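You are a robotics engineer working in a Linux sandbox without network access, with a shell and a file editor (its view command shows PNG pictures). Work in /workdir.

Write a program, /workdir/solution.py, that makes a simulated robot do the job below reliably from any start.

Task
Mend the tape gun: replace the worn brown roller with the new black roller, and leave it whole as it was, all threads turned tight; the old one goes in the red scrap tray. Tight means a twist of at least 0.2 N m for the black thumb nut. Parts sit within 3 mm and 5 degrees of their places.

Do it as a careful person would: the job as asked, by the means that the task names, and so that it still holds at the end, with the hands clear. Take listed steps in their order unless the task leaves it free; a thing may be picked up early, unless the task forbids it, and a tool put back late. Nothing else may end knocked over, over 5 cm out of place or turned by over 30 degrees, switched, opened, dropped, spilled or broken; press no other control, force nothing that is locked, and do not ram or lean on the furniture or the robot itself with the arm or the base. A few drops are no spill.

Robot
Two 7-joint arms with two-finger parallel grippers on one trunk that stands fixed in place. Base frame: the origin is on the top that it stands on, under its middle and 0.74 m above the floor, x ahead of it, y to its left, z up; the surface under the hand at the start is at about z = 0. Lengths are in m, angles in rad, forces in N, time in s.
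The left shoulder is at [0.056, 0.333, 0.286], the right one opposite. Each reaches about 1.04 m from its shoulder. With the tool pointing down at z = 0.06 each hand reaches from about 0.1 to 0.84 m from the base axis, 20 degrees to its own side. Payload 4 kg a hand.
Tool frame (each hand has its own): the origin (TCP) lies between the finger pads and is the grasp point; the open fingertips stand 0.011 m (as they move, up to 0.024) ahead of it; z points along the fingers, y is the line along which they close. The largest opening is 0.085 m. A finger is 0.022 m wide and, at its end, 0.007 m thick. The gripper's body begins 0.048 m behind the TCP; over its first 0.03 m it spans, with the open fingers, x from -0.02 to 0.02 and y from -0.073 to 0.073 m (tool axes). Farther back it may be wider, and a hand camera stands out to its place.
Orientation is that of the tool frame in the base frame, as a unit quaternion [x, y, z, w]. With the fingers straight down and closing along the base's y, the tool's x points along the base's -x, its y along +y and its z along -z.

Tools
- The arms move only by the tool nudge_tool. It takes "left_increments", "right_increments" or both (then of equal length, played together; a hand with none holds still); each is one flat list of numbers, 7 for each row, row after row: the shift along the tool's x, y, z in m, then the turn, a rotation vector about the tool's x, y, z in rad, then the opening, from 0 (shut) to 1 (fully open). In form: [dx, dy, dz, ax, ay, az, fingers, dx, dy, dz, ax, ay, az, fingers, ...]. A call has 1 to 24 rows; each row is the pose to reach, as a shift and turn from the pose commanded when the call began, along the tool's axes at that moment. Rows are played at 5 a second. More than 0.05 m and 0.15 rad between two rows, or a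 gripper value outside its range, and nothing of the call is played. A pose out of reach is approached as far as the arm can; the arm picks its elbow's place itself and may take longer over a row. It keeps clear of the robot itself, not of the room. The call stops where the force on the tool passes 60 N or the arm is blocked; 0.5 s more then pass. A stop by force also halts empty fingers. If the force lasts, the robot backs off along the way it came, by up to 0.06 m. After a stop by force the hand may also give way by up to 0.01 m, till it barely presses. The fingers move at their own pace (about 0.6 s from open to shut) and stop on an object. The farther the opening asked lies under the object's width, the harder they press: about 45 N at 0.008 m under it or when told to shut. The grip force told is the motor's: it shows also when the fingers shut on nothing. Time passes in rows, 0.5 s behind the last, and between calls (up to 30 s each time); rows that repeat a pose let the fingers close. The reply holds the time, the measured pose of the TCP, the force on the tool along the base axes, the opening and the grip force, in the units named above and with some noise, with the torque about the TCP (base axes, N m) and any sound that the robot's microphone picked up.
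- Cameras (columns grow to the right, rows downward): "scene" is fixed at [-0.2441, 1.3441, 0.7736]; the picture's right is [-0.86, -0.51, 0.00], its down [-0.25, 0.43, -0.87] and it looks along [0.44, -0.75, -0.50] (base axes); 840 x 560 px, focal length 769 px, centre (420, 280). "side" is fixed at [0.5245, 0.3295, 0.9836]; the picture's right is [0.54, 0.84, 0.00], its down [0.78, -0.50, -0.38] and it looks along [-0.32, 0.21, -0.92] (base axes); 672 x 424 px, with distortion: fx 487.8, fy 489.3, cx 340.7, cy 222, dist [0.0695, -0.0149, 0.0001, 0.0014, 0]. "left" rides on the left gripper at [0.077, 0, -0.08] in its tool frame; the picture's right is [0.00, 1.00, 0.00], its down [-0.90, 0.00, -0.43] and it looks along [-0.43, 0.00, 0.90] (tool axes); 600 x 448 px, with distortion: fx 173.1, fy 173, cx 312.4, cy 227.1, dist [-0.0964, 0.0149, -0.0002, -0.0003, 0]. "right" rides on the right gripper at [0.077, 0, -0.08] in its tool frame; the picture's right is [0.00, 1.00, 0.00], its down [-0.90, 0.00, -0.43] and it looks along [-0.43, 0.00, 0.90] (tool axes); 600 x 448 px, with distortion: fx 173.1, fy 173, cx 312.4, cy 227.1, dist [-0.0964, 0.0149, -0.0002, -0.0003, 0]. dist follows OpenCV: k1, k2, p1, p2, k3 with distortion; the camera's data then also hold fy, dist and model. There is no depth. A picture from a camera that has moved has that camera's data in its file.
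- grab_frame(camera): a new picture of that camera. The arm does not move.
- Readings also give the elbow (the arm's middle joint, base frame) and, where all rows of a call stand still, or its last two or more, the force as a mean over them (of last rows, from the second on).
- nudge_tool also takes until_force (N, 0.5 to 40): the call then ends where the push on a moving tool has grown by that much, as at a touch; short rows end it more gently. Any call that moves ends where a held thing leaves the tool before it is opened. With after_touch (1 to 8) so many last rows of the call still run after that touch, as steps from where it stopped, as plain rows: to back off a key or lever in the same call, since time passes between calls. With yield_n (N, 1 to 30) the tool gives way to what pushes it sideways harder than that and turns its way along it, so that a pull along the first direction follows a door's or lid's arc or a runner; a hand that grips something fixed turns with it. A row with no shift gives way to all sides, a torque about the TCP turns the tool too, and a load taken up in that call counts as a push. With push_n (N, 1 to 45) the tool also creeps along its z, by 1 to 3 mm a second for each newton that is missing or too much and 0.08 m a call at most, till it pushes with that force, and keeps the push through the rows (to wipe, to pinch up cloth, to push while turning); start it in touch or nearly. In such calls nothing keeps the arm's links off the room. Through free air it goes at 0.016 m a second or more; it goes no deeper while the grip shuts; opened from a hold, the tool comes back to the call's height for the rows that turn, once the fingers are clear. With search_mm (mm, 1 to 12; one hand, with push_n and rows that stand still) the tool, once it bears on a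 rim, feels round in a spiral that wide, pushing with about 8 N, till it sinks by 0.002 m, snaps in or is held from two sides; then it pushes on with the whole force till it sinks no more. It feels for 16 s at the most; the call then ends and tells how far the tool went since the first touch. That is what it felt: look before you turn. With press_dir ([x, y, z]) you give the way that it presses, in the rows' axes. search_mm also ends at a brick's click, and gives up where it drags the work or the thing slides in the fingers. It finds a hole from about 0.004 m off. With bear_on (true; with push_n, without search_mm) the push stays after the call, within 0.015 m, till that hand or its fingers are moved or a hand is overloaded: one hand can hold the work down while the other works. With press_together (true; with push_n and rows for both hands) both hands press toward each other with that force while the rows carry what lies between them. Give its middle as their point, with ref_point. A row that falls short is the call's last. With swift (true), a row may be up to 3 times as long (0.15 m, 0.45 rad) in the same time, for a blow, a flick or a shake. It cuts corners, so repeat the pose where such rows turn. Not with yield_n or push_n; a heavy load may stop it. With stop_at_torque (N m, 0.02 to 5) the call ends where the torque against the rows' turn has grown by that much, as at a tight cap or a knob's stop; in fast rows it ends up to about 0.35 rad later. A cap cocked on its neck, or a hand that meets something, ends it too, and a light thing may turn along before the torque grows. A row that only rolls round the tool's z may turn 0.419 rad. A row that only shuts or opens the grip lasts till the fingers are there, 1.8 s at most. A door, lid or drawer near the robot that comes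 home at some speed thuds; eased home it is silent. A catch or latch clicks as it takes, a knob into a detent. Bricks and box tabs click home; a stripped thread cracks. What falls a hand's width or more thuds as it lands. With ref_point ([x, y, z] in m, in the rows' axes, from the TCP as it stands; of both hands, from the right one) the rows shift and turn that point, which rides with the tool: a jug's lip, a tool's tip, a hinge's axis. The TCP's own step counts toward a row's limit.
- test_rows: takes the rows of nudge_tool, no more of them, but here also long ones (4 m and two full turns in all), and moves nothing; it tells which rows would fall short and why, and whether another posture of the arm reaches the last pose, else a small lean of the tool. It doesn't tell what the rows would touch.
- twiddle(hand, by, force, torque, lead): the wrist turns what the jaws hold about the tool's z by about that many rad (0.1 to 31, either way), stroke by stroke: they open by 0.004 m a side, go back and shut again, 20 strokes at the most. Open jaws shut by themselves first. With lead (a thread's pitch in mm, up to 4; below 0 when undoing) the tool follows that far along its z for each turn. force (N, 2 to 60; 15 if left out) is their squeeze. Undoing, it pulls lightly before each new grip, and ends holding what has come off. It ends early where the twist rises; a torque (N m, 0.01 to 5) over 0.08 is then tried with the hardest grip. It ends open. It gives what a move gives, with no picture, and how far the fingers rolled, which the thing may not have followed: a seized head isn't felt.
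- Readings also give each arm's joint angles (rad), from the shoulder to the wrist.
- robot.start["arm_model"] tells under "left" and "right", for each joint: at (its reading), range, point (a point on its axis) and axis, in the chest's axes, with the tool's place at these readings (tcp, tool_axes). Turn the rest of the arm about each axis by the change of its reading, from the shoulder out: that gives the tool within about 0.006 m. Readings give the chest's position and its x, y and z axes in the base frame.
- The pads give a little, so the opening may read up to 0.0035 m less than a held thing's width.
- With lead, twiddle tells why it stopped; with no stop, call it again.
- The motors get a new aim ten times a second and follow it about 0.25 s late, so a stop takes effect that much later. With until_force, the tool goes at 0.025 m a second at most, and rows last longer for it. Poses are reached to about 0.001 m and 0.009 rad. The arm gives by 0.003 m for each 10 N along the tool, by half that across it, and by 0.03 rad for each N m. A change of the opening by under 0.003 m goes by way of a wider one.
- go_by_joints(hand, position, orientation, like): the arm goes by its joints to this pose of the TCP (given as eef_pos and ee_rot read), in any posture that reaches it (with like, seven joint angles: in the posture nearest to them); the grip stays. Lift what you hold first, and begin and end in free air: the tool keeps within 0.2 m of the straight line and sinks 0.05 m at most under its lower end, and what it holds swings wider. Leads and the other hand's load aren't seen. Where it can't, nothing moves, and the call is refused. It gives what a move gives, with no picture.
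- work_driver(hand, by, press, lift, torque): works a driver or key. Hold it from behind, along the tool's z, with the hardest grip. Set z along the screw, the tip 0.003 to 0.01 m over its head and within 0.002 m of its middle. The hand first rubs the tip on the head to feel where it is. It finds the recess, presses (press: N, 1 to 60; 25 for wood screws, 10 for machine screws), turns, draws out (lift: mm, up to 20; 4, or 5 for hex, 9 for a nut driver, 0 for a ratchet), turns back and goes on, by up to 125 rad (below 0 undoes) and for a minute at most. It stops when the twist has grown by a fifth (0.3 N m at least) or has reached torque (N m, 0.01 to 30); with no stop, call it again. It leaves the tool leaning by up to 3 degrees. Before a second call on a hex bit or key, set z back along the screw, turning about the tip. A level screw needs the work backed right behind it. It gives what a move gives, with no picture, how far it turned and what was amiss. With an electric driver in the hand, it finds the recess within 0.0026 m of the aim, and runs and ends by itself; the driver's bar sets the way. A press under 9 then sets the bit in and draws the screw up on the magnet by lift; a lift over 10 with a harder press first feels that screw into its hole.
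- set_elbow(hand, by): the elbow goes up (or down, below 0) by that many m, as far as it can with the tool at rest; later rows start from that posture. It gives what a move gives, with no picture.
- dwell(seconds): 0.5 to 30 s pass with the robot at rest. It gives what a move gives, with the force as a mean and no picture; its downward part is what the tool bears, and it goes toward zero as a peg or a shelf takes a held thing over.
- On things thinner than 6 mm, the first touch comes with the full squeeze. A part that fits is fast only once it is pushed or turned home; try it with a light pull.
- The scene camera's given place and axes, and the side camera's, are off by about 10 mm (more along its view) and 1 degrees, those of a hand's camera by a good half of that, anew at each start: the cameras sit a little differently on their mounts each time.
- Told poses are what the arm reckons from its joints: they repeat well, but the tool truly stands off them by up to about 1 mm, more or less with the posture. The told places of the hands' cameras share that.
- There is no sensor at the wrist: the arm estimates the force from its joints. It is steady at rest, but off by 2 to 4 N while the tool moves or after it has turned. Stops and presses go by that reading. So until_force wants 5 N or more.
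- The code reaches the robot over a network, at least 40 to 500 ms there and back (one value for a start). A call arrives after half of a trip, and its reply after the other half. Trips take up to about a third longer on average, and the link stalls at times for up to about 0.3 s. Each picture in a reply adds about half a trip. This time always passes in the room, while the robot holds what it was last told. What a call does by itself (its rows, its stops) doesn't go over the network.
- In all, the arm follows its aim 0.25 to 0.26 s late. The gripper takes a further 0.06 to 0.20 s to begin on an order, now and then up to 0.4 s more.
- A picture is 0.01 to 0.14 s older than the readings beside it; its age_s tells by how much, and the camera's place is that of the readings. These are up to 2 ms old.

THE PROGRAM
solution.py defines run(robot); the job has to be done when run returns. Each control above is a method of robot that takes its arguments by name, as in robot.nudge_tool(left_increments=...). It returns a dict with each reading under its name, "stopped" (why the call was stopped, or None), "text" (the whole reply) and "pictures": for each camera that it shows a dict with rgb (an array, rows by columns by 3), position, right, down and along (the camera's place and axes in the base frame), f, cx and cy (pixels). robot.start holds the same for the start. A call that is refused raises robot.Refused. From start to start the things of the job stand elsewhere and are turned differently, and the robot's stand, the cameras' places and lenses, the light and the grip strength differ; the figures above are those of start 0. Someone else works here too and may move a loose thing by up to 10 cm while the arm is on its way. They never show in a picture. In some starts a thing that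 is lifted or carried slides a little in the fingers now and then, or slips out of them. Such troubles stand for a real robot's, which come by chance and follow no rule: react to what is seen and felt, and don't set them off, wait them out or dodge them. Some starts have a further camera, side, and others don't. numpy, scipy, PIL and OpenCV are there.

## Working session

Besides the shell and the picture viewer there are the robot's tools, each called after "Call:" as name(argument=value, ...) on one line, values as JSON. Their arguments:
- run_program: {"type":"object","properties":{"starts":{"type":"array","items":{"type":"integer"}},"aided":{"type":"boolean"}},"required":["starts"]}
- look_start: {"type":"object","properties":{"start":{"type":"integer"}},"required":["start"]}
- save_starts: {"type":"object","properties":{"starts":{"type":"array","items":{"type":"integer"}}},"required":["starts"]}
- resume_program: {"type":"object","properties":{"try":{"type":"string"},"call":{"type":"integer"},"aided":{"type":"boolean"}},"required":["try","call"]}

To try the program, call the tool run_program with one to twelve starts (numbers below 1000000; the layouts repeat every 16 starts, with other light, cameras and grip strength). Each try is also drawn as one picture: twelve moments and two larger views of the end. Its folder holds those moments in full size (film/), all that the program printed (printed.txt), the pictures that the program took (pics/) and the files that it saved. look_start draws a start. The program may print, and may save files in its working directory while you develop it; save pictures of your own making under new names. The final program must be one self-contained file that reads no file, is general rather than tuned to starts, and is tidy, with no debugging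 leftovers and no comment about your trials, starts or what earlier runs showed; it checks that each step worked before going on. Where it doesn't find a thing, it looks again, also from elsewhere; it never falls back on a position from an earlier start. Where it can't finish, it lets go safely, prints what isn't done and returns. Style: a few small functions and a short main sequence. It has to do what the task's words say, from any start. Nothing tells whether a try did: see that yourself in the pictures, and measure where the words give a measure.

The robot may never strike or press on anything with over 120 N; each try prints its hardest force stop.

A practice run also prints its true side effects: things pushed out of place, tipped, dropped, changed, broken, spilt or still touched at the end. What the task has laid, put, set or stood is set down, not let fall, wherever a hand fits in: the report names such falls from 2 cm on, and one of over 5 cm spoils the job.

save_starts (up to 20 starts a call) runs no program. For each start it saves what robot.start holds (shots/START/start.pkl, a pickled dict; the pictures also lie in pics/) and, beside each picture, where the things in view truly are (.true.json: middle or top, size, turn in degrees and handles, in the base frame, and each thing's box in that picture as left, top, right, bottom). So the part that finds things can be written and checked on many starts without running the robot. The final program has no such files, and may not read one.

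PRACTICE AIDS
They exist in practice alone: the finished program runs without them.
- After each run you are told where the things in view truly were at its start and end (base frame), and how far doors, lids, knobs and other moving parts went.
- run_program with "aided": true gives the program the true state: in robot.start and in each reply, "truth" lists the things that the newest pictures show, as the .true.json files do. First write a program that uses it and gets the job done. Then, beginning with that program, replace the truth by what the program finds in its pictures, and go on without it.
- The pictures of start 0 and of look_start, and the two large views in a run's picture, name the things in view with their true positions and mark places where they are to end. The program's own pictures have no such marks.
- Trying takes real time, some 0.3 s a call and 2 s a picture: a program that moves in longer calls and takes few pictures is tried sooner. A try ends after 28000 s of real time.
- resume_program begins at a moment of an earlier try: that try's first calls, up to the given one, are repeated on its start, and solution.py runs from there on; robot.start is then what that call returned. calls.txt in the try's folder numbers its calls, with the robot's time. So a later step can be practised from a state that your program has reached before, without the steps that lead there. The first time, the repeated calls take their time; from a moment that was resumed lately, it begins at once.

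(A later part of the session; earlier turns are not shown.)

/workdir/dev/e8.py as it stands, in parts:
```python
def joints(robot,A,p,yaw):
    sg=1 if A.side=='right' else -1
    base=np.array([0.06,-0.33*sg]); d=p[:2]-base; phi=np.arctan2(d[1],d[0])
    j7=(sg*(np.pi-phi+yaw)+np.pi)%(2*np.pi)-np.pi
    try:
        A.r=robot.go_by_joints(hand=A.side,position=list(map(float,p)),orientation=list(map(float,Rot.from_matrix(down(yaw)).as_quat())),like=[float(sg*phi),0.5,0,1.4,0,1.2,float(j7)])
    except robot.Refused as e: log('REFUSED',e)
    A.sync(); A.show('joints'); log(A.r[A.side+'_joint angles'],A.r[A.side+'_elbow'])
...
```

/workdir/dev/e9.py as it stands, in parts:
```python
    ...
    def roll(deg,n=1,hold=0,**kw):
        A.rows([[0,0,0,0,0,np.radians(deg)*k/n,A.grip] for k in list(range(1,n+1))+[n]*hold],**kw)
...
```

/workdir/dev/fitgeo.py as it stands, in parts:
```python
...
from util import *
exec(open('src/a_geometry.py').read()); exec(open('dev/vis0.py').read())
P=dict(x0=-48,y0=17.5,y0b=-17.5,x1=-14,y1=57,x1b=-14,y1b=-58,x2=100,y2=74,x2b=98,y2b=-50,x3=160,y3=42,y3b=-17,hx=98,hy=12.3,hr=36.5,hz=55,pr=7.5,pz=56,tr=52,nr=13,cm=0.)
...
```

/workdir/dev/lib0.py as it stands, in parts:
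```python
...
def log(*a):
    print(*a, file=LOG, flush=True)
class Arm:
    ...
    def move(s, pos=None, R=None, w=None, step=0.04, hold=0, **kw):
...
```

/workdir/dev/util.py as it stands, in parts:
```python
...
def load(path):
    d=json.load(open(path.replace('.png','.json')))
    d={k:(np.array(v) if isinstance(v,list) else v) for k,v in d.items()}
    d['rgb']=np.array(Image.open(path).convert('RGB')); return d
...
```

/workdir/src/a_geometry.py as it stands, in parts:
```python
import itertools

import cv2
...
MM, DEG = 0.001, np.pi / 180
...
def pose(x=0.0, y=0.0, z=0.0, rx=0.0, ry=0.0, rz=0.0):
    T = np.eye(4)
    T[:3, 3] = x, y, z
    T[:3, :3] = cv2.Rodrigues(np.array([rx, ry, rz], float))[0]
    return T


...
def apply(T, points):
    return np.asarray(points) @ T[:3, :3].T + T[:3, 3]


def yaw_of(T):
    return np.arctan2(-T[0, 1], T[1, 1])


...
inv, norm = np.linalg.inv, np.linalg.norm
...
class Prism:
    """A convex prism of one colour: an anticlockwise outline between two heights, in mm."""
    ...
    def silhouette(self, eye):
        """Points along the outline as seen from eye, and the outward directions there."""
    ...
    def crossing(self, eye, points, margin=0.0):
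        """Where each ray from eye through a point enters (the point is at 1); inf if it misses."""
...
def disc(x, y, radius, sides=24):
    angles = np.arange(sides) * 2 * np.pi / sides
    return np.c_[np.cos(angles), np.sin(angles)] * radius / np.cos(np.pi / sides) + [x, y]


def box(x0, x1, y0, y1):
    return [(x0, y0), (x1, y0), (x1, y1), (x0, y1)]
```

View /workdir/v/m.png

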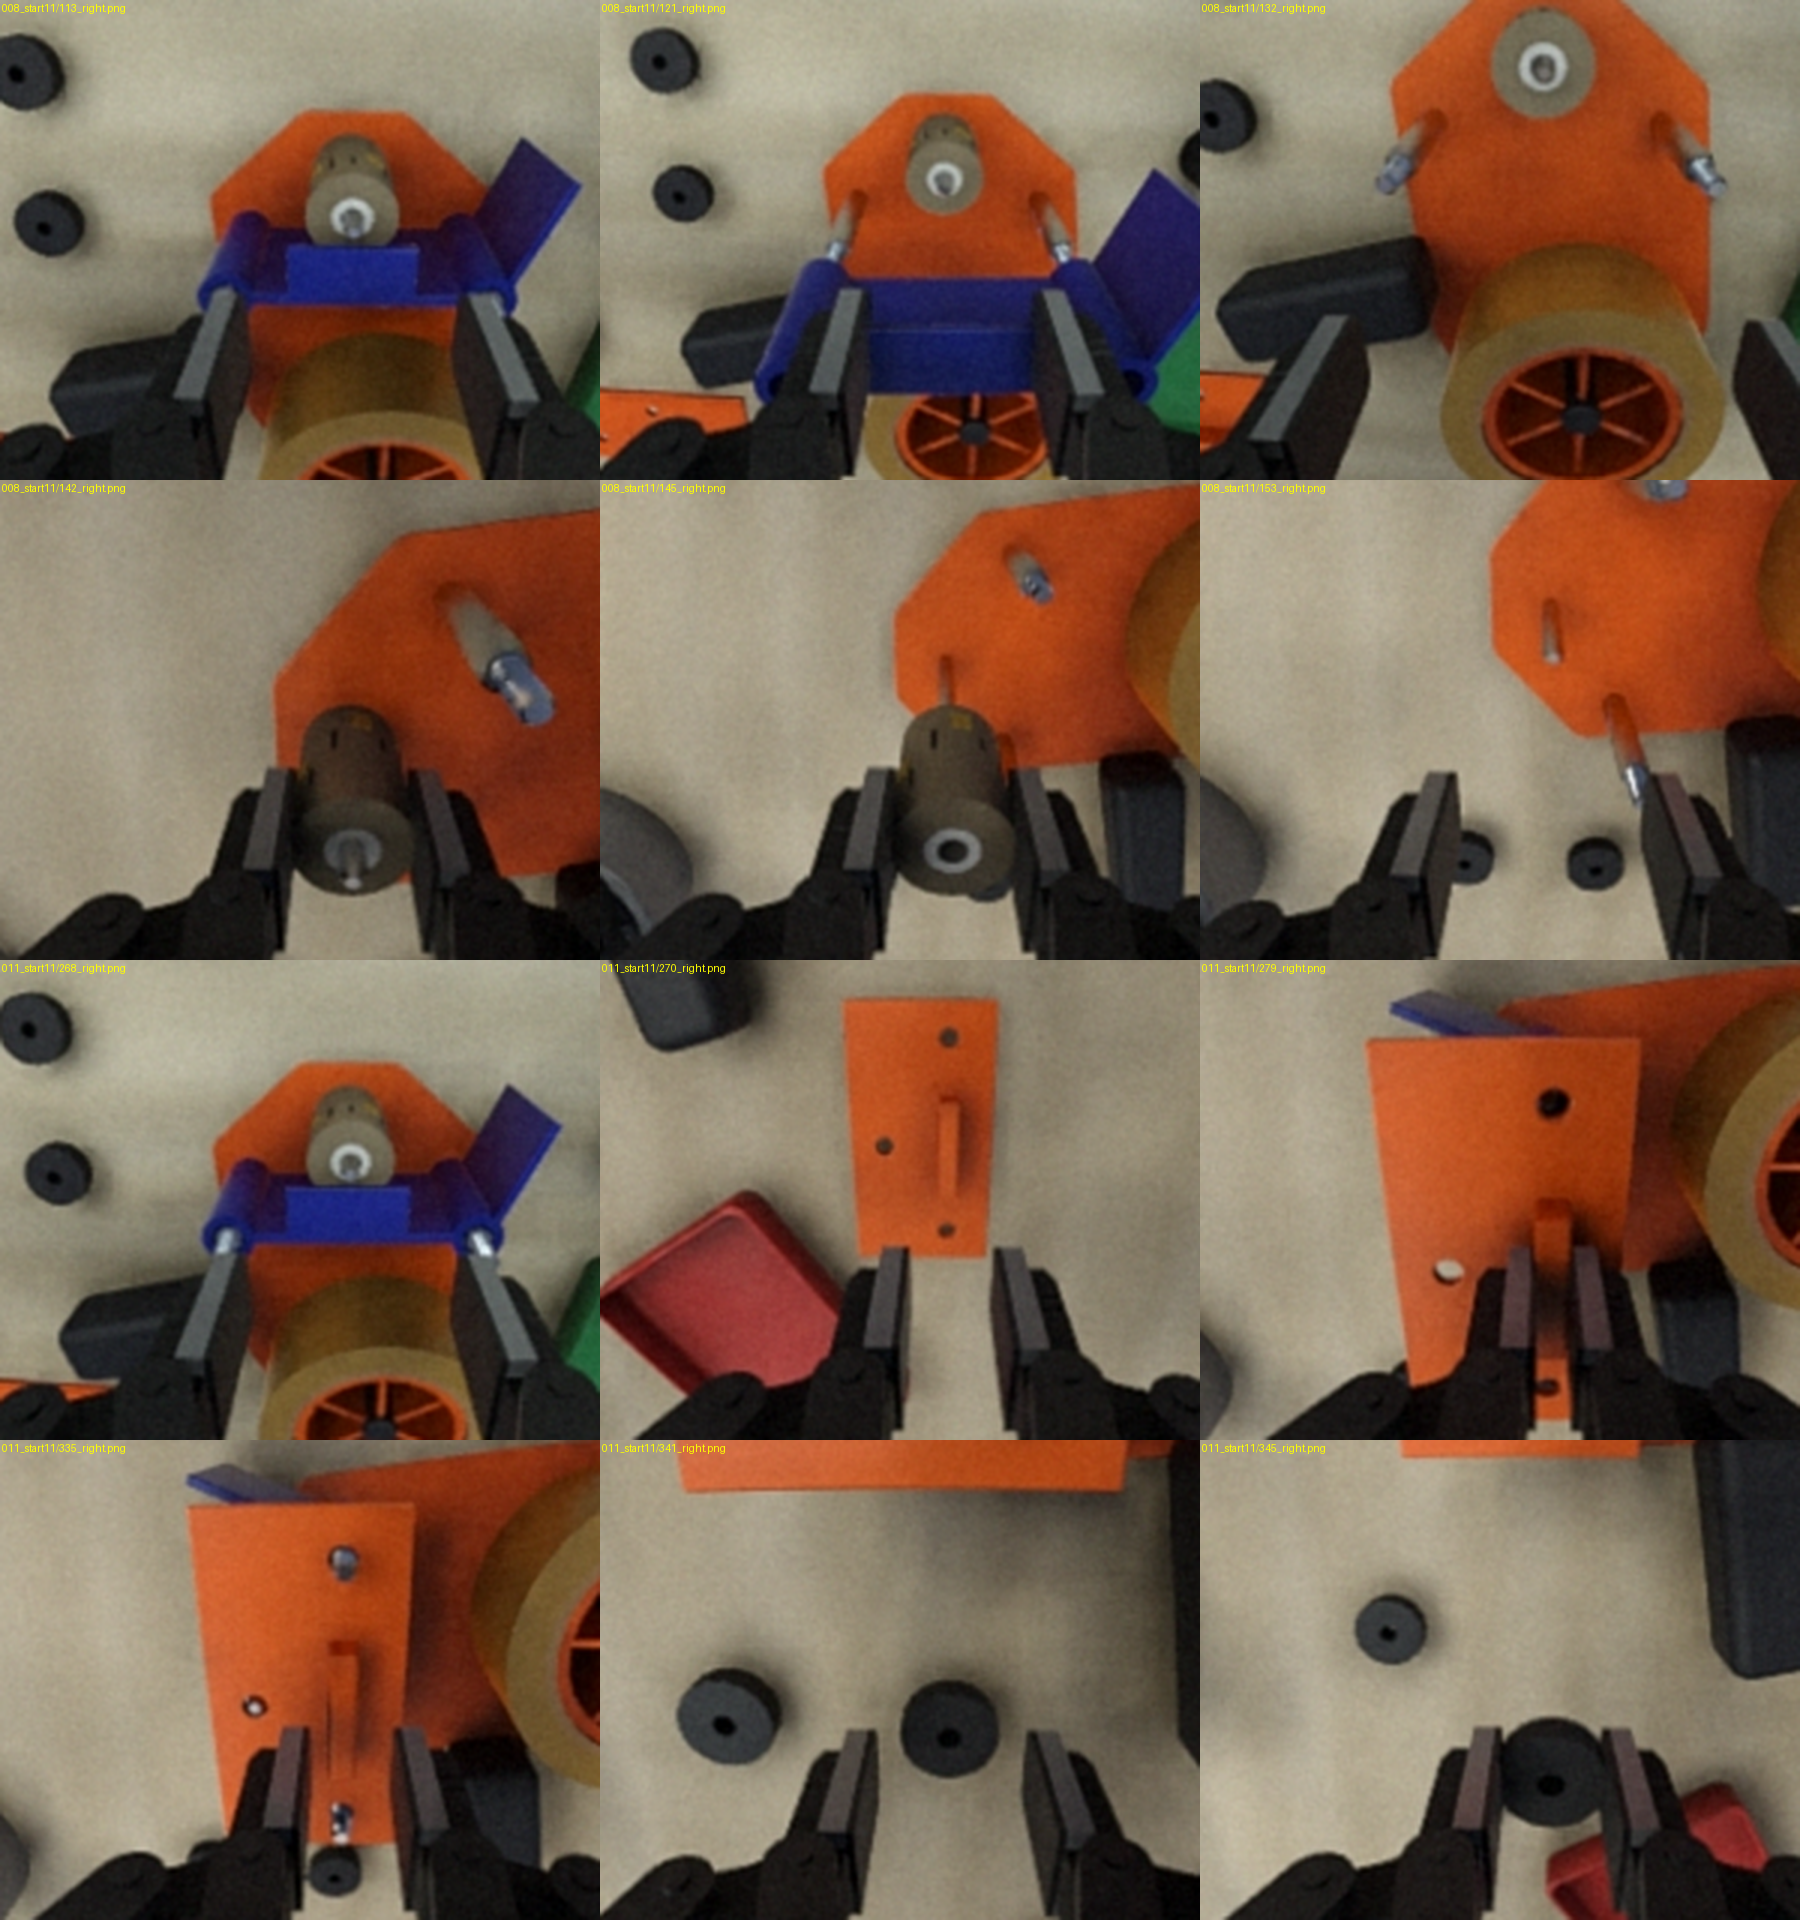

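```bash
cd /workdir && python - <<'E'
s=open('src/a_geometry.py').read()
s=s.replace("import itertools\n","from functools import cached_property\n")
s=s.replace('''def yaw_of(T):
    return np.arctan2(-T[0, 1], T[1, 1])
''','''def raised(T, height):
    return pose(z=height) @ T


def heading_of(T):
    return np.arctan2(T[1, 0], T[0, 0])
''')
open('src/a_geometry.py','w').write(s)
E
cat > src/b_things.py <<'E'

# ---------------------------------------------------------------- the things of the job

class Thing:
    """A rigid thing and where it was last seen. Its first prism bears its main colour."""

    def __init__(self, name, shape, symmetry=1):
        self.name, self.shape, self.colour, self.pose = name, shape, shape[0].colour, None
        self.symmetry = symmetry  # it looks the same in so many turns about its z

    def corners(self):
        return np.concatenate([prism.corners for prism in self.shape])

    def contains(self, points, margin):
        local = apply(inv(self.pose), points)
        return np.any([(local @ p.normals.T < p.offsets + margin).all(1) for p in self.shape], 0)


class Part(Thing):
    """A part of the gun. In mm: its seat in the gun's frame, the height of the pins it goes over,
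    the point where it is gripped and its width there."""

    def __init__(self, name, shape, symmetry, seat, pins, grip, width):
        super().__init__(name, shape, symmetry)
        self.seat, self.rise = pose(*np.multiply(seat, MM)), (pins - seat[2]) * MM
        self.grip, self.width = np.multiply(grip, MM), width * MM
        self.mounted = None  # its pose in the gun's frame while it is on the gun


def tape_gun():
    """The bare gun. Its frame: on the bench between the two studs, x toward the tape roll."""
    plate = [(-48.0, 17.5), (-48.0, -17.5), (-14.0, -57.5), (116.9, -48.4), (159.8, -12.9),
             (159.8, 44.7), (94.6, 74.3), (-14.0, 57.5)]
    handle = [(42, -50), (54, -132), (87, -127), (75, -45)]
    pins = [Prism(disc(*at, 8), 4, top, 'steel')
            for *at, top in ((0, 42, 4, 71), (0, -42, 4, 71), (-26, -2, 3, 60))]
    return Thing('tape gun', [Prism(plate, 0, 4, 'orange'), Prism(handle, 0, 34, 'dark'), *pins,
                              Prism(disc(102.1, 14.2, 53.5), 4, 50.4, 'tan'),
                              Prism(disc(102.1, 14.2, 37.1, 48), 50.5, 50.6, 'orange')])


def thumb_nut(y):
    return Part('thumb nut', [Prism(disc(0, 0, 12.9), 0, 12.9, 'black')], 24,
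                seat=(0, y, 59), pins=71.5, grip=(0, 0, 8), width=24)


def side_cover():
    holes = [Prism(disc(x, y, 3.7, 12), 4.1, 4.2, 'hole') for x, y in ((0, 42), (0, -42), (-26, -2))]
    return Part('side cover', [Prism(box(-40, 18, -56, 56), 0, 4, 'orange'),
                               Prism(box(-4, 4, -20, 20), 4, 16, 'orange'), *holes], 1,
                seat=(0, 0, 55), pins=71.5, grip=(0, 0, 11), width=8)


def blue_guard():
    flap = [(-41, 61.3), (-6.5, 44.5), (-5, 47.5), (-39.5, 64.3)]
    walls = [Prism(outline, 0, 51, 'blue')
             for outline in (box(-2, 2, -40, 40), disc(0, 42, 8.3), disc(0, -42, 8.3), flap)]
    return Part('blue guard', [*walls, Prism(box(-18, 2, -22, 18), 47, 51, 'blue')], 1,
                seat=(0, 0, 4), pins=71.5, grip=(-15, -2, 45), width=40)


def roller(name, colour):
    return Part(name, [Prism(disc(0, 0, 14), 0, 46, colour), Prism(disc(0, 0, 6.5), 46.1, 46.2, 'white')],
                24, seat=(-26, -2, 4), pins=60, grip=(0, 0, 32), width=28)


def scrap_tray():
    return Thing('red scrap tray', [Prism(box(-65, 65, -50, 50), 0, 22, 'red')], 2)


def gripper(tool, width):
    """The hand's own fingers and body, which hide things from its camera."""
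    gap = width / MM / 2
    tip = 25 - 13 * (gap / 42.5) ** 2.5
    links = (gap - 0.5, gap + 9, -16, tip), (gap + 4, gap + 24, -20, tip - 18)
    fingers = [Prism(box(-12, 12, *span), low, high, 'dark')
               for inner, outer, low, high in links for span in ((inner, outer), (-outer, -inner))]
    hand = Thing('hand', [*fingers, Prism(box(-22, 22, -75, 75), -70, tip - 38, 'dark')])
    hand.pose = tool
    return hand

E
cat > src/c_vision.py <<'E'

# ---------------------------------------------------------------- seeing

# Weights of red, green and blue under which a colour stands out from its surroundings.
CONTRAST = {'orange': (1, -1, 0), 'hole': (-1, 1, 0), 'blue': (-0.5, -0.5, 1), 'black': (-0.5, -0.5, 0),
            'brown': (-1, 0, 0), 'white': (0.3, 0.3, 0.4)}
# Ranges of hue (degrees), saturation and brightness, once the bench is scaled to BENCH_RGB.
COLOURS = {'bench': (15, 65, 0.13, 0.40, 105, 999), 'brown': (15, 65, 0.25, 0.55, 45, 150),
           'tan': (28, 60, 0.55, 1, 60, 999), 'orange': (6, 28, 0.62, 1, 45, 999),
           'red': (-20, 6, 0.45, 1, 45, 999), 'green': (95, 170, 0.35, 1, 35, 999),
           'blue': (-145, -85, 0.48, 1, 35, 999), 'black': (-180, 180, 0, 0.5, 0, 85)}
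BENCH_RGB = np.array([200, 182, 150])
CELL, CORNER = 2 * MM, np.array([-0.1, -1.1])
BENCH = np.pad(np.moveaxis(np.mgrid[:500, :1100], 0, -1) * CELL + CORNER, ((0, 0), (0, 0), (0, 1)))
FLAT = (10 * MM, 10 * MM, 0, 0, 0, 10 * DEG)  # how a thing that stands on the bench may be off


class View:
    """A picture and its camera. A hand's camera shares that hand's mount correction."""

    def __init__(self, picture, mount=np.eye(4), blinds=()):
        self.lens, self.mount, self.blinds = picture, mount, list(blinds)
        self.told = np.eye(4)
        self.told[:3] = np.transpose([picture[key] for key in ('right', 'down', 'along', 'position')])
        self.rgb = cv2.GaussianBlur(picture['rgb'].astype(np.float32), (0, 0), 0.6)
        rgb = self.sample(self.pixels(BENCH[75:350:6, 250:950:6])).reshape(-1, 3)
        rgb = rgb[rgb.min(1) > 35]
        warmth = rgb[:, 0] / rgb[:, 2]
        if len(rgb) > 20:
            self.rgb *= BENCH_RGB / np.median(rgb[warmth >= np.median(warmth)], 0)

    @property
    def eye(self):
        return (self.told @ self.mount)[:3, 3]

    def pixels(self, points):
        lens = self.lens
        k1, k2, p1, p2, k3 = lens.get('dist', np.zeros(5))
        local = apply(inv(self.told @ self.mount), points)
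        x, y = np.moveaxis(np.clip(local[..., :2] / np.maximum(local[..., 2:], MM), -2.6, 2.6), -1, 0)
        r = x * x + y * y
        gain = np.maximum(1 + r * (k1 + r * (k2 + r * k3)), 0.7)
        u = x * gain + 2 * p1 * x * y + p2 * (r + 2 * x * x)
        v = y * gain + 2 * p2 * x * y + p1 * (r + 2 * y * y)
        return np.stack([lens['f'] * u + lens['cx'], lens.get('fy', lens['f']) * v + lens['cy']], -1)

    def sample(self, pixels):
        """The picture's values at a table of pixels; nan outside it."""
        values = cv2.remap(self.rgb, pixels.astype(np.float32), None, cv2.INTER_CUBIC)
        inside = (pixels > 2) & (pixels < np.array(self.rgb.shape[1::-1]) - 3)
        return np.where(inside.all(-1, keepdims=True), np.maximum(values, 1), np.nan)

    def colours(self, points):
        """For each colour, at which of a table of points the picture shows it."""
        rgb = self.sample(self.pixels(points))
        hue, saturation, value = np.moveaxis(cv2.cvtColor(rgb, cv2.COLOR_RGB2HSV), -1, 0)
        hue = (hue + 180) % 360 - 180
        masks = {name: (h0 <= hue) & (hue < h1) & (s0 <= saturation) & (saturation <= s1)
                 & (v0 <= value) & (value < v1) for name, (h0, h1, s0, s1, v0, v1) in COLOURS.items()}
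        return {**masks, 'black': masks['black'] | (value < 30), 'any': value > 0}

    @cached_property
    def map(self):
        """The picture's colours, cast onto the cells of the bench."""
        return self.colours(BENCH)

    def cells(self, points):
        """The cells of the bench that lie behind these points."""
        eye = self.eye
        behind = eye[:2] + (points[:, :2] - eye[:2]) * eye[2] / np.maximum(eye[2] - points[:, 2:], 0.01)
        return np.round((behind - CORNER) / CELL).astype(np.int32)

    def paint(self, prisms):
        """Draws prisms, each with its pose and its shade, onto the cells of the bench."""
        canvas = np.zeros(BENCH.shape[:2], np.uint8)
        for prism, T, shade in prisms:
            hull = cv2.convexHull(self.cells(apply(T, prism.corners))[:, ::-1].copy())
            cv2.fillConvexPoly(canvas, hull, int(shade))
        return canvas


def candidates(view, thing, others, rest=np.eye(4)):
    """Poses in which the thing would explain a patch of its colour, each with its share of overlap."""
    hidden = view.paint((prism, other.pose, 1) for other in others + view.blinds for prism in other.shape
                        if prism.colour == thing.colour or other.pose[2, 3] + prism.corners[-1, 2] > 0.03)
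    seen = view.map['any'] & ~cv2.dilate(hidden, np.ones((5, 5))).astype(bool)
    patches, _ = ndimage.label(cv2.dilate(np.uint8(view.map[thing.colour] & seen), np.ones((3, 3))))
    corners = apply(rest, thing.corners())
    middle, span = (corners.min(0) + corners.max(0)) / 2, int(norm(np.ptp(corners, axis=0)) / CELL)
    layers = sorted(thing.shape, key=lambda prism: apply(rest, prism.corners)[:, 2].max())
    found = []
    for label, window in enumerate(ndimage.find_objects(patches), 1):
        cells = np.argwhere(patches[window] == label) + [window[0].start, window[1].start]
        if not 0.06 < len(cells) / span ** 2 < 3:
            continue
        behind = np.r_[cells.mean(0) * CELL + CORNER, 0]
        centre = behind + (view.eye - behind) * middle[2] / view.eye[2]
        near = tuple(slice(max(int(c - 1.3 * span), 0), int(c + 1.3 * span)) for c in cells.mean(0))
        shown, coloured = np.float32(seen[near]), np.float32((view.map[thing.colour] & seen)[near])
        for turn in np.arange(0, 360 / (thing.symmetry if rest[2, 2] > 0.9 else 1), 15) * DEG:
            T = pose(*centre, rz=turn) @ pose(*-middle) @ rest
            drawn = view.paint((prism, T, prism.colour == thing.colour) for prism in layers)[near]
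            around = cv2.dilate(drawn, np.ones((9, 9)))
            cover = lambda image, stencil: cv2.filter2D(image, -1, np.float32(stencil), borderType=0)
            both = cover(coloured, drawn)
            share = both / (np.maximum(cover(shown, drawn), 0.6 * drawn.sum()) + cover(coloured, around) - both + 1)
            shift = np.unravel_index(share.argmax(), share.shape) - np.array(share.shape) // 2
            found.append((share.max(), pose(*shift * CELL * (1 - middle[2] / view.eye[2])) @ T))
    return sorted(found, key=lambda candidate: -candidate[0])


def visible_outline(view, thing, T, others):
    """The points of the outline that should show as edges, their outward ways and their contrasts."""
    eye = apply(inv(T), view.eye)
    outlines = [(prism, *prism.silhouette(eye)) for prism in thing.shape if prism.colour in CONTRAST]
    owners = np.array([prism for prism, points, _ in outlines for _ in points])
    points, out = (np.concatenate([outline[i] for outline in outlines]) for i in (1, 2))
    depth, backdrop = np.full(len(points), np.inf), np.full(len(points), None)
    for shape, U in [(thing.shape, T), *((other.shape, other.pose) for other in others + view.blinds)]:
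        for prism in shape:
            enter = prism.crossing(apply(inv(U), view.eye), apply(inv(U) @ T, points), 1.5 * MM)
            nearer = (enter < depth) & (owners != prism)
            depth[nearer], backdrop[nearer] = enter[nearer], prism.colour
    keep = (depth > 0.99) & (backdrop != [prism.colour for prism in owners])
    return points[keep], out[keep], np.array([CONTRAST[prism.colour] for prism in owners])[keep]


def match_edges(view, thing, T, others, reach):
    """Outline points, the way across the outline, and the edge found within reach pixels (or nan)."""
    points, out, contrast = visible_outline(view, thing, T, others)
    if not len(points):
        return points, np.zeros((0, 2)), np.zeros((0, 2))
    along = np.cross(out, points - apply(inv(T), view.eye))
    at = view.pixels(apply(T, points))
    across = (view.pixels(apply(T, points + along * MM)) - at) @ [[0, 1], [-1, 0]]
    across /= norm(across, axis=1)[:, None] + 1e-12
    steps = np.arange(-reach - 1, reach + 1.01, 0.125)
    level = (view.sample(at[:, None] + across[:, None] * steps[:, None]) * contrast[:, None]).sum(2)
    shown = ~np.isnan(level).any(1)
    fall = (level[:, :-16] - level[:, 16:])[shown]
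    best = fall.argmax(1)
    sharp = (fall.max(1) > 15) & (best > 0) & (best < fall.shape[1] - 1)
    offset = np.where(sharp, steps[best + 8], np.nan)
    return points[shown], across[shown], at[shown] + across[shown] * offset[:, None]


def fit(views, thing, T, others, spread=FLAT, frame=None, mount_spread=(0,) * 6, reaches=(6, 3, 2)):
    """Moves the pose T, within about spread along the frame's axes, till the outline lies on the
    pictures' edges. Returns it with the share of the outline that does."""
    frame = pose(*T[:3, 3]) if frame is None else frame
    spread, mount = np.r_[spread, mount_spread], views[0].mount
    told, free = mount.copy(), np.zeros(np.count_nonzero(spread))

    def moved(values):
        change = np.zeros(12)
        change[spread > 0] = values * spread[spread > 0]
        mount[:] = told @ pose(*change[6:])
        return frame @ pose(*change[:6]) @ inv(frame) @ T

    def misses(values):
        U = moved(values)
        off = [((view.pixels(apply(U, points)) - edge) * across).sum(1)
               for view, (points, across, edge) in zip(views, matches)]
        return np.concatenate([np.nan_to_num(np.concatenate(off), nan=9), 0.5 * values])

    for reach in reaches:
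        matches = [match_edges(view, thing, moved(free), others, reach) for view in views]
        free = least_squares(misses, free, loss='cauchy', f_scale=reach / 5, max_nfev=25).x
    off = misses(free)[:-len(free)]
    return moved(free), np.sum(abs(off) < 1.0) / max(len(off), 8)

E
cat > dev/common.py <<'E'
import sys,glob,pickle,json,time; sys.path.insert(0,'dev')
from util import load, Image
for _f in sorted(glob.glob('src/*.py')): exec(compile(open(_f).read(),_f,'exec'))
GP=np.load('dev/gunposes.npy')
def truths(i):
    d={}
    for f in glob.glob(f'shots/{i}/pics/*.true.json'):
        j=json.load(open(f)); j=j if isinstance(j,list) else j.get('things',j)
        for t in j:
            if 'centre' in t: d[t['name']]=t
    return d
PAL={'bench':(230,210,170),'brown':(120,80,30),'tan':(200,160,0),'orange':(255,110,0),'red':(220,0,60),'green':(0,170,0),'blue':(0,0,255),'black':(0,0,0)}
def labelmap(v):
    im=np.full(BENCH.shape,255,np.uint8); im[v.map['any']]=(170,190,200)
    for k,c in PAL.items(): im[v.map[k]]=c
    return im
def draw(v,items,sc=3,crop=(170,90,470,330)):
    im=cv2.resize(v.lens['rgb'],None,fx=sc,fy=sc,interpolation=cv2.INTER_CUBIC)
    for thing,T,others in items:
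        p,a,e=match_edges(v,thing,T,others,2)
        for u in v.pixels(apply(T,p)): cv2.circle(im,tuple(np.clip((u+0.5)*sc,-9,9999).astype(int)),1,(0,255,0),-1)
        for u in e[~np.isnan(e[:,0])]: cv2.circle(im,tuple(np.clip((u+0.5)*sc,-9,9999).astype(int)),0,(255,255,255),-1)
    return im[crop[1]*sc:crop[3]*sc,crop[0]*sc:crop[2]*sc]
def grid(ims,cols,out):
    ims=list(ims); ims+=[ims[0]*0]*(-len(ims)%cols)
    Image.fromarray(np.vstack([np.hstack(ims[k:k+cols]) for k in range(0,len(ims),cols)])).save(out)
CAM = np.eye(4); CAM[:3] = np.transpose([[0,1,0],[-0.9020,0,-0.4317],[-0.4317,0,0.9020],[0.0774,0,-0.0797]])
def handview(p,w=0.085,mount=None):
    v=View(load(p) if isinstance(p,str) else p,np.eye(4) if mount is None else mount); v.blinds=[gripper(v.told@inv(CAM),w)]; return v
E
cat > dev/t1.py <<'E'
exec(open('dev/common.py').read())
ims=[]
for i in range(16):
    s=pickle.load(open(f'shots/{i}/start.pkl','rb')); tr=truths(i); line=f'{i:2d} '
    V={c:(handview(p) if c in('left','right') else View(p)) for c,p in sorted(s['pictures'].items())}
    t0=time.time()
    for th,xy in ((tape_gun(),GP[i,:2]),(scrap_tray(),tr['red scrap tray']['centre'][:2]),(roller('n','black'),tr['new black roller']['centre'][:2])):
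        line+='| '
        for c,v in V.items():
            f=candidates(v,th,[])
            line+=f"{f[0][0]:.2f}/{norm(f[0][1][:2,3]-xy)*1000:<4.0f}" if f else '  --     '
    print(line,round(time.time()-t0,1),np.round(tr['new black roller']['centre'],2))
    if i in (0,1,5,6,7,12): ims+=[labelmap(v)[40:400:1,380:1000:1][::1,::1] for v in V.values()]
ims=[cv2.resize(m,None,fx=0.72,fy=0.72,interpolation=cv2.INTER_NEAREST) for m in ims]
grid(ims,4,'v/a.png')
E
python dev/t1.py
```

```text
 0 | 0.69/11  0.65/2   0.60/24  0.55/17  | 0.80/9   0.82/2   0.75/16  0.84/14  | 0.83/318 0.75/13  0.90/16820.72/15   6.5 [0.38 0.75 0.02]
 1 | 0.66/8   0.66/9   0.70/15  0.75/9   |   --     0.88/8   0.87/9   0.89/9   | 0.93/517 0.81/15  0.82/479 0.83/8    7.9 [0.28 0.47 0.03]
 2 | 0.70/15  0.57/22  0.65/23  0.77/9   | 0.56/12  0.88/8   0.85/24  0.88/7   | 0.86/5   0.87/4   0.81/14  0.81/7    5.3 [0.14 0.26 0.02]
 3 | 0.67/12  0.66/6   0.67/37  0.71/15  |   --     0.90/7   0.77/39  0.88/16  | 0.75/359 0.82/6   0.78/37  0.80/23   7.9 [0.28 0.44 0.02]
 4 | 0.77/15  0.66/15  0.73/25  0.74/24  | 0.89/15  0.87/9   0.82/35  0.81/17  | 0.81/682 0.63/592 0.81/12570.78/549  8.6 [ 0.12 -0.06  0.02]
 5 | 0.68/6   0.66/25  0.69/20  0.76/15  | 0.57/18  0.85/6   0.84/17  0.87/14  | 0.75/138 0.76/17  0.74/702 0.75/14   8.5 [0.34 0.39 0.02]
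 6 | 0.69/81  0.64/16  0.65/18  0.77/16  | 0.86/12  0.91/5   0.70/6   0.83/3   | 0.81/496 0.76/1   0.80/578 0.65/467  7.4 [0.47 0.47 0.02]
 7 | 0.62/21  0.61/391 0.66/8   0.77/11  | 0.79/5   0.88/9   0.89/9   0.86/6   | 0.78/980 0.68/3   0.90/480 0.76/301  8.4 [0.39 0.32 0.02]
 8 | 0.63/7   0.69/19  0.67/26  0.76/23  | 0.79/6   0.93/15  0.78/25  0.87/18  | 0.75/543 0.78/25  0.82/28  0.78/494  6.5 [0.27 0.46 0.03]
 9 | 0.66/5   0.58/17  0.67/28  0.78/8   | 0.91/12  0.89/10  0.52/34  0.86/16  | 0.75/5   0.68/9   0.82/24  0.75/14   6.5 [0.19 0.26 0.02]
10 | 0.80/3   0.68/8   0.74/7   0.81/7   | 0.86/9   0.81/9   0.84/13  0.67/9   | 0.69/2   0.69/237 0.86/216 0.75/8    8.1 [0.41 0.62 0.02]
11 | 0.57/23  0.67/3   0.72/11  0.76/11  | 0.91/18  0.87/8   0.31/65  0.87/9   | 0.78/3   0.73/3   0.91/10080.74/9    8.5 [0.19 0.24 0.02]
12 | 0.70/79  0.54/4   0.63/16  0.71/11  | 0.34/26  0.88/3   0.86/6   0.88/9   | 0.88/950 0.58/225 0.81/579 0.83/569  9.5 [0.33 0.4  0.02]
13 | 0.70/160 0.63/5   0.71/25  0.75/9   | 0.61/15  0.89/6   0.73/27  0.85/8   | 0.71/401 0.74/5   0.77/396 0.76/6    8.6 [0.32 0.4  0.02]
14 | 0.66/20  0.62/10  0.72/12  0.77/7   | 0.88/35  0.92/11  0.83/9   0.70/6   | 0.85/526 0.69/993 0.91/834 0.80/10   8.2 [0.16 0.45 0.02]
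15 | 0.66/5   0.71/5   0.69/30  0.75/13  | 0.89/10  0.91/10  0.84/22  0.88/6   | 0.80/2   0.76/7   0.84/425 0.80/650  8.3 [0.4  0.43 0.02]
```

View /workdir/v/a.png

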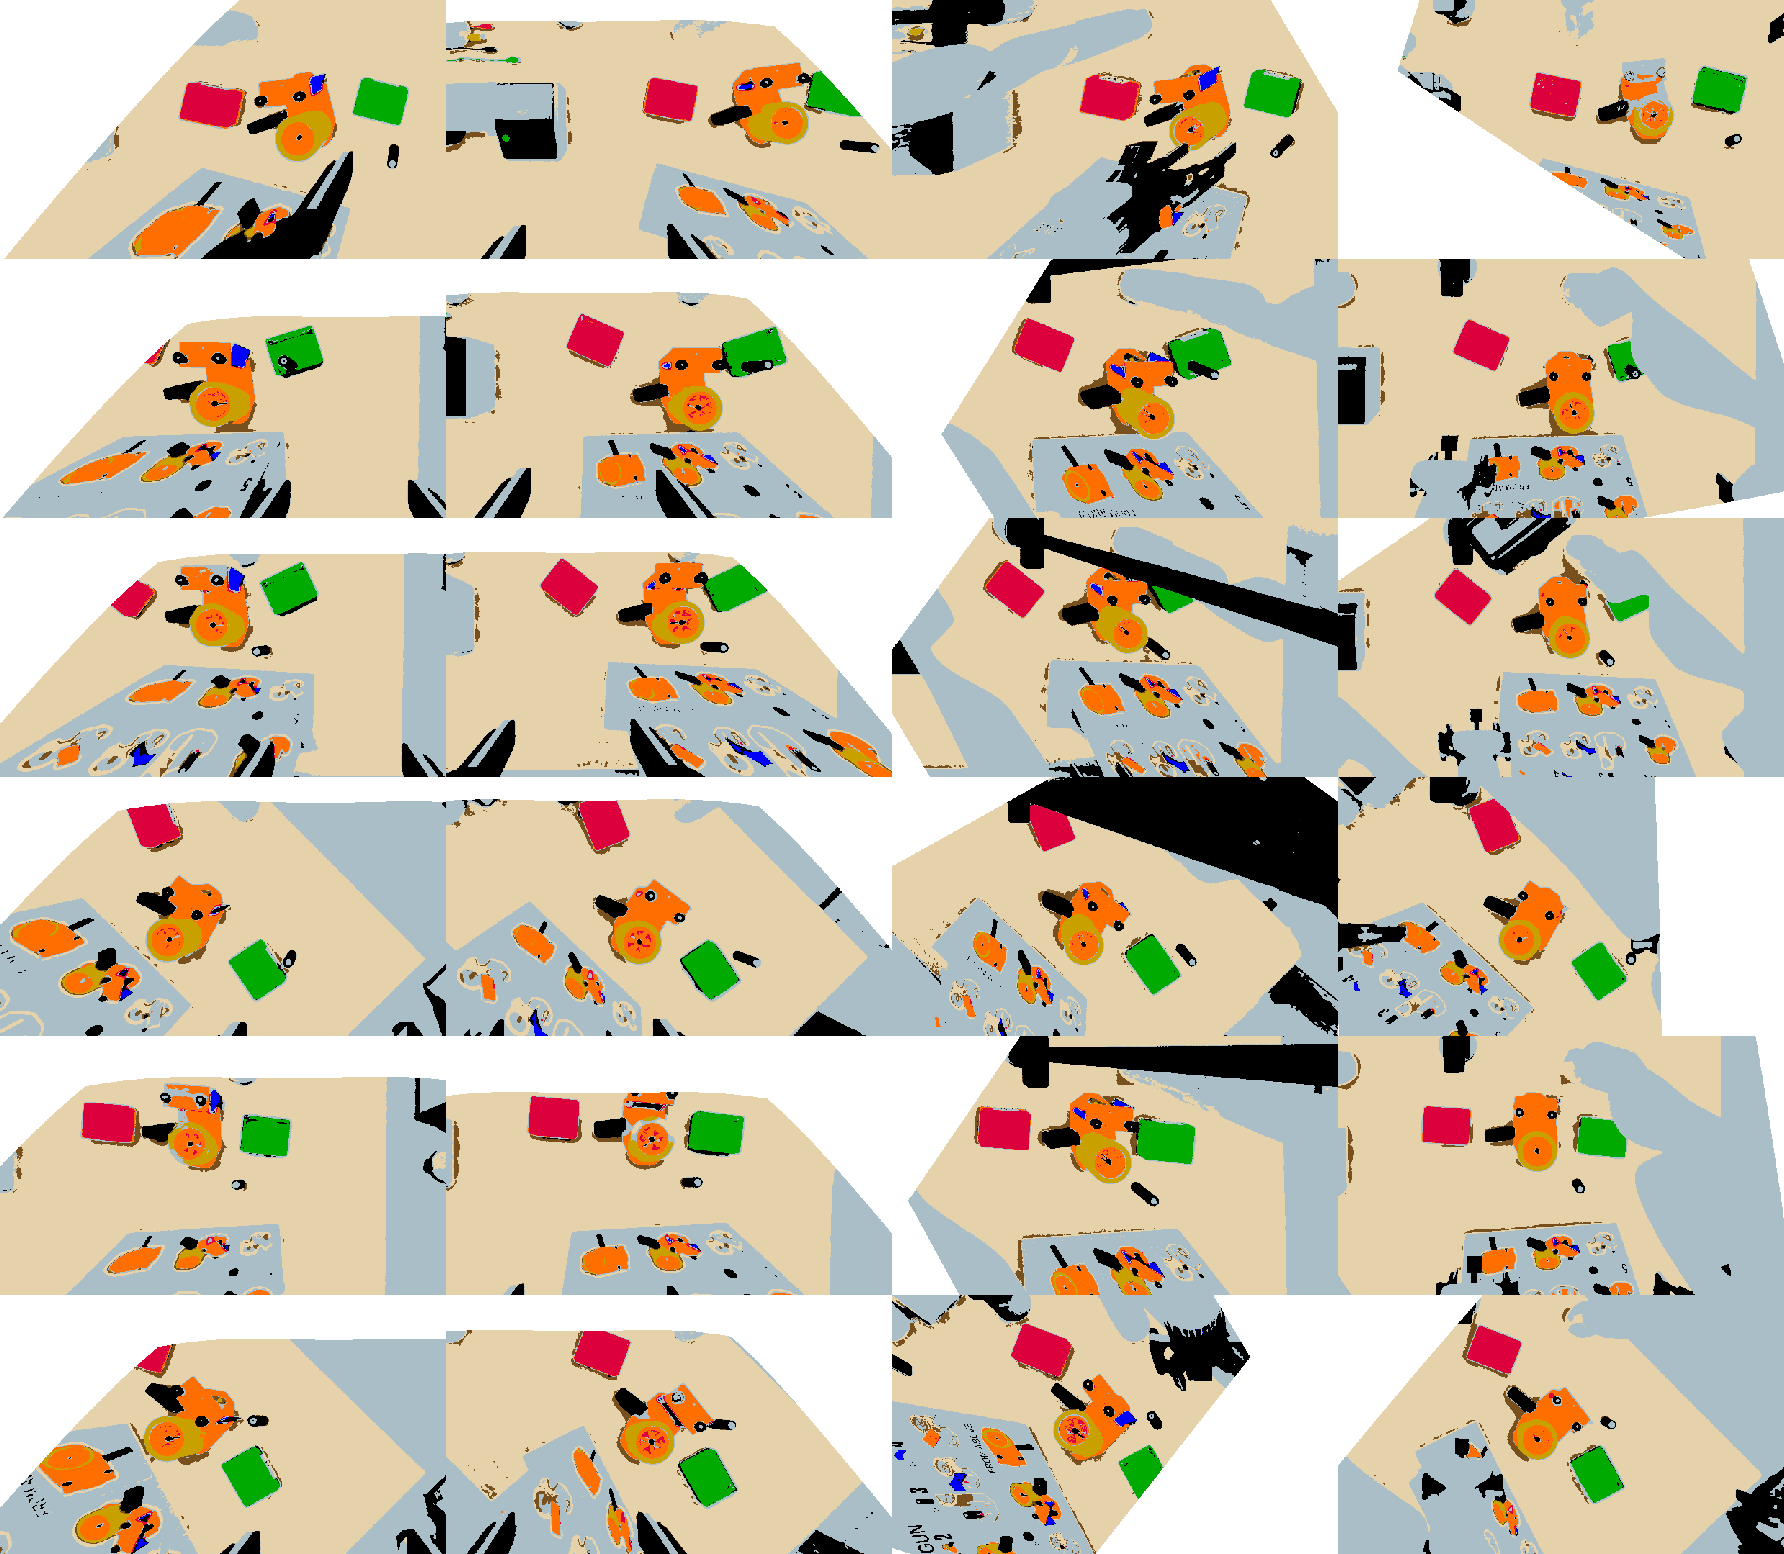

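```bash
cd /workdir && (sed -n '/^def joints/,/A.sync(); A.show/p' dev/e8.py; cat <<'E'
def facing(h,lean): return Rot.from_euler('ZYX',[h,-lean,np.pi]).as_matrix()
def ok(robot,A,p,R):
    rows=[]
    for q in (p+[0,0,0.09],p): rows+=[*(A.cR.T@(q-A.cp)),*Rot.from_matrix(A.cR.T@R).as_rotvec(),0.45]
    t=robot.test_rows(**{A.side+'_increments':list(map(float,rows))})['text']
    return 'every row is in reach' in t, t
def limit(robot,A,c,az,good,bad,h,lean,z):
    R=facing(np.radians(h),np.radians(lean)); d=np.array([np.cos(np.radians(az)),np.sin(np.radians(az)),0]); why=''
    for k in range(6):
        m=(good+bad)/2; o,t=ok(robot,A,np.r_[c,z]+d*m,R)
        if o: good=m
        else: bad=m; why=t[t.find('(row'):][:60]
    return f'h{h} l{lean} z{z}: {good:.3f} {why.split(";")[0][4:]}'
def run(robot):
    A=Arm(robot,'right'); B=Arm(robot,'left')
    B.move([*B.pos[:2],0.38]); a=np.radians(72)
    joints(robot,B,np.array([0.06+0.45*np.cos(a),0.33+0.45*np.sin(a),0.38]),a-np.pi)
    A.r=B.r; A.move([*A.pos[:2],0.38]); joints(robot,A,np.array([0.25,0.12,0.25]),-np.pi/2)
    L,Rt=[0.056,0.333],[0.056,-0.333]
    for az,hs in ((-40,(140,90,50,0,-40)),(0,(135,90,45,0)),(45,(45,0))):
        for h in hs: log('otherbase az',az,limit(robot,A,L,az,0.30,0.05,h,0 if az<40 else 25,0.05))
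    for az,hs in ((-25,(0,65,155)),(40,(40,90,135))):
        for h in hs: log('post az',az,limit(robot,A,[0,0],az,0.25,0.03,h,0,0.05))
    for l in (0,15,30,45): log('far',limit(robot,A,Rt,60,0.65,1.0,60,l,0.05))
    A.move([0.35,-0.2,0.25])
    for h,l in ((0,0),(90,0),(0,-15),(0,-30),(0,-45),(170,15),(170,30),(45,-30)): log('near',limit(robot,A,Rt,0,0.3,0.05,h,l,0.05))
    for z in (0.025,0.085,0.13,0.18,0.25): log('near',limit(robot,A,Rt,0,0.3,0.05,45,0,z))
    log(robot.start['arm_model']['right'])
E
) > dev/e11.py; cat dev/lib0.py dev/e11.py > solution.py
```

```text
(no output)
```

Call:
run_program(starts=[2], aided=true)

```text
start 2: the program ran to its end; ended at 71 s after 209 calls; force stops 0; side effects: none; picture: runs/012_start2/film.png
truly, at the start (base frame, m): orange tape gun middle [0.19, 0.078, 0.036], turned -5.0 degrees; new black roller middle [0.144, 0.261, 0.023], turned 107.0 degrees; blue guard middle [0.121, 0.119, 0.029], turned -5.0 degrees; orange side cover middle [0.125, 0.112, 0.063], turned -5.0 degrees; black thumb nut middle [0.14, 0.153, 0.065], turned -5.0 degrees; black thumb nut middle [0.133, 0.069, 0.065], turned -5.0 degrees; worn brown roller middle [0.11, 0.111, 0.027], turned -5.0 degrees; red scrap tray top [0.288, -0.172, 0.004], turned -88.0 degrees; tape gun leaflet middle [0.557, 0.091, 0.133], turned -84.0 degrees; red scrap tray middle [0.288, -0.172, 0.011], turned -88.0 degrees; green spares tray middle [0.264, 0.33, 0.011], turned -92.0 degrees
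truly, at the end (base frame, m): orange tape gun middle [0.19, 0.078, 0.036], turned -5.0 degrees; new black roller middle [0.144, 0.261, 0.023], turned 107.0 degrees; blue guard middle [0.121, 0.119, 0.029], turned -5.0 degrees; orange side cover middle [0.125, 0.112, 0.063], turned -5.0 degrees; black thumb nut middle [0.14, 0.153, 0.065], turned -5.0 degrees; black thumb nut middle [0.133, 0.069, 0.065], turned -5.0 degrees; worn brown roller middle [0.11, 0.111, 0.027], turned -5.0 degrees; red scrap tray top [0.288, -0.172, 0.004], turned -88.0 degrees; red scrap tray middle [0.288, -0.172, 0.011], turned -88.0 degrees; thermal printer middle [0.31, -0.475, 0.068], turned -90.0 degrees; tape gun leaflet middle [0.557, 0.091, 0.133], turned -84.0 degrees
```

```bash
cd /workdir && tail -n +5 runs/012_start2/log.txt | cut -c1-1200; grep TEST runs/009_start{5,8}/log.txt | cut -c1-250
```

```text
otherbase az -40 h140 l0 z0.05: 0.163  1: the arm would meet the other arm
otherbase az -40 h90 l0 z0.05: 0.148  1: the arm would meet the other arm
otherbase az -40 h50 l0 z0.05: 0.136  1: the arm would meet the robot's body
otherbase az -40 h0 l0 z0.05: 0.112  1: the arm would meet the other arm
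otherbase az -40 h-40 l0 z0.05: 0.120  1: the arm would meet the other arm
otherbase az 0 h135 l0 z0.05: 0.148  1: the arm would meet the other arm
otherbase az 0 h90 l0 z0.05: 0.136  1: the arm would meet the robot's body
otherbase az 0 h45 l0 z0.05: 0.116  1: the arm would meet the robot's body
otherbase az 0 h0 l0 z0.05: 0.120  1: the arm would meet the other arm
otherbase az 45 h45 l25 z0.05: 0.300  1: joint 4 at its end (1 is at the shoulder)
otherbase az 45 h0 l25 z0.05: 0.300  1: the arm would meet the other arm
post az -25 h0 l0 z0.05: 0.071  2: the arm would meet the robot's body
post az -25 h65 l0 z0.05: 0.109  2: the arm would meet the robot's body
post az -25 h155 l0 z0.05: 0.106  2: the arm would meet the robot's body
post az 40 h40 l0 z0.05: 0.068  2: the arm would meet the robot's body
post az 40 h90 l0 z0.05: 0.095  2: the arm would meet the robot's body
post az 40 h135 l0 z0.05: 0.109  2: the arm would meet the robot's body
far h60 l0 z0.05: 0.721  1: joint 4 at its end (1 is at the shoulder)
far h60 l15 z0.05: 0.803  1: joint 4 at its end (1 is at the shoulder)
far h60 l30 z0.05: 0.885  1: joint 4 at its end (1 is at the shoulder)
far h60 l45 z0.05: 0.956  1: joint 4 at its end (1 is at the shoulder)
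near h0 l0 z0.05: 0.230  2: joint 4 at its end (1 is at the shoulder)
near h90 l0 z0.05: 0.226  2: joint 4 at its end (1 is at the shoulder)
near h0 l-15 z0.05: 0.148  2: joint 4 at its end (1 is at the shoulder)
near h0 l-30 z0.05: 0.081  2: joint 4 at its end (1 is at the shoulder)
near h0 l-45 z0.05: 0.062  1: the arm would meet the robot's body
near h170 l15 z0.05: 0.148  2: joint 4 at its end (1 is at the shoulder)
near h170 l30 z0.05: 0.101  2: the arm would meet the robot's body
near h45 l-30 z0.05: 0.105  2: the arm would meet the robot's body
near h45 l0 z0.025: 0.230  2: joint 4 at its end (1 is at the shoulder)
near h45 l0 z0.085: 0.210  2: joint 4 at its end (1 is at the shoulder)
near h45 l0 z0.13: 0.179  2: joint 4 at its end (1 is at the shoulder)
near h45 l0 z0.18: 0.120  2: joint 4 at its end (1 is at the shoulder)
near h45 l0 z0.25: 0.105  2: the arm would meet the robot's body
{'at': [0.80198, 0.35395, 0.00332, 1.39487, -0.00209, 1.39242, 2.34276], 'range': [[-3.05433, 3.05433], [-2.19911, 2.19911], [-3.05433, 3.05433], [0.03491, 2.53073], [-3.05433, 3.05433], [-2.04204, 2.04204], [-3.05433, 3.05433]], 'point': [[0.06, -0.33, -0.1283], [0.0639, -0.3337, 0.0], [0.1192, -0.2858, 0.1974], [0.1653, -0.2289, 0.3947], [0.3038, -0.0775, 0.3578], [0.3765, -0.0027, 0.339], [0.3763, -0.0024, 0.1716]], 'axis': [[0.0, 0.0, 1.0], [-0.7187, 0.6953, 0.0], [-0.241, -0.2491, -0.938], [-0.7166, 0.6975, -0.0011], [-0.6866, -0.7051, 0.1771], [-0.7163, 0.6978, 0.0008], [0.0003, -0.0009, 1.0]], 'slides': [False, False, False, False, False, False, False], 'tcp': [0.3762, -0.0023, 0.0295], 'tool_axes': [[-1.0, 0.0004, 0.0003], [0.0004, 1.0, 0.0009], [-0.0003, 0.0009, -1.0]]}
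runs/009_start5/log.txt:TEST nut+0.04 right hand would fall short: row 1, 2, 3, 4 (row 1: the arm would meet the robot's body; short by 0.023 m and 0.0 rad; no clear posture reaches the last pose from here; it does with the tool turned by [-0.017, 0.
runs/009_start5/log.txt:TEST nut-0.04 every row is in reach
runs/009_start5/log.txt:TEST guard every row is in reach
runs/009_start5/log.txt:TEST roller right hand would fall short: row 1, 2 (row 1: the arm would meet the other arm; short by 0.029 m and 0.0 rad; no clear posture reaches the last pose from here; it does with the tool turned by [0.0, 0.262, 0.0] rad 
runs/009_start8/log.txt:TEST nut+0.04 every row is in reach
runs/009_start8/log.txt:TEST nut-0.04 right hand would fall short: row 4 (row 4: the arm would meet the robot's body; short by 0.0 m and 0.14 rad; no clear posture reaches the last pose from here; it does with the tool turned by [-0.192, 0.175, 0.0] 
runs/009_start8/log.txt:TEST guard right hand would fall short: row 1 (row 1: the arm would meet the other arm; short by 0.002 m and 0.14 rad; another posture of the arm reaches the last pose)
runs/009_start8/log.txt:TEST roller right hand would fall short: row 1, 2 (row 1: the arm would meet the other arm; short by 0.022 m and 0.0 rad; no clear posture reaches the last pose from here; it does with the tool turned by [0.0, 0.262, 0.0] rad 
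```

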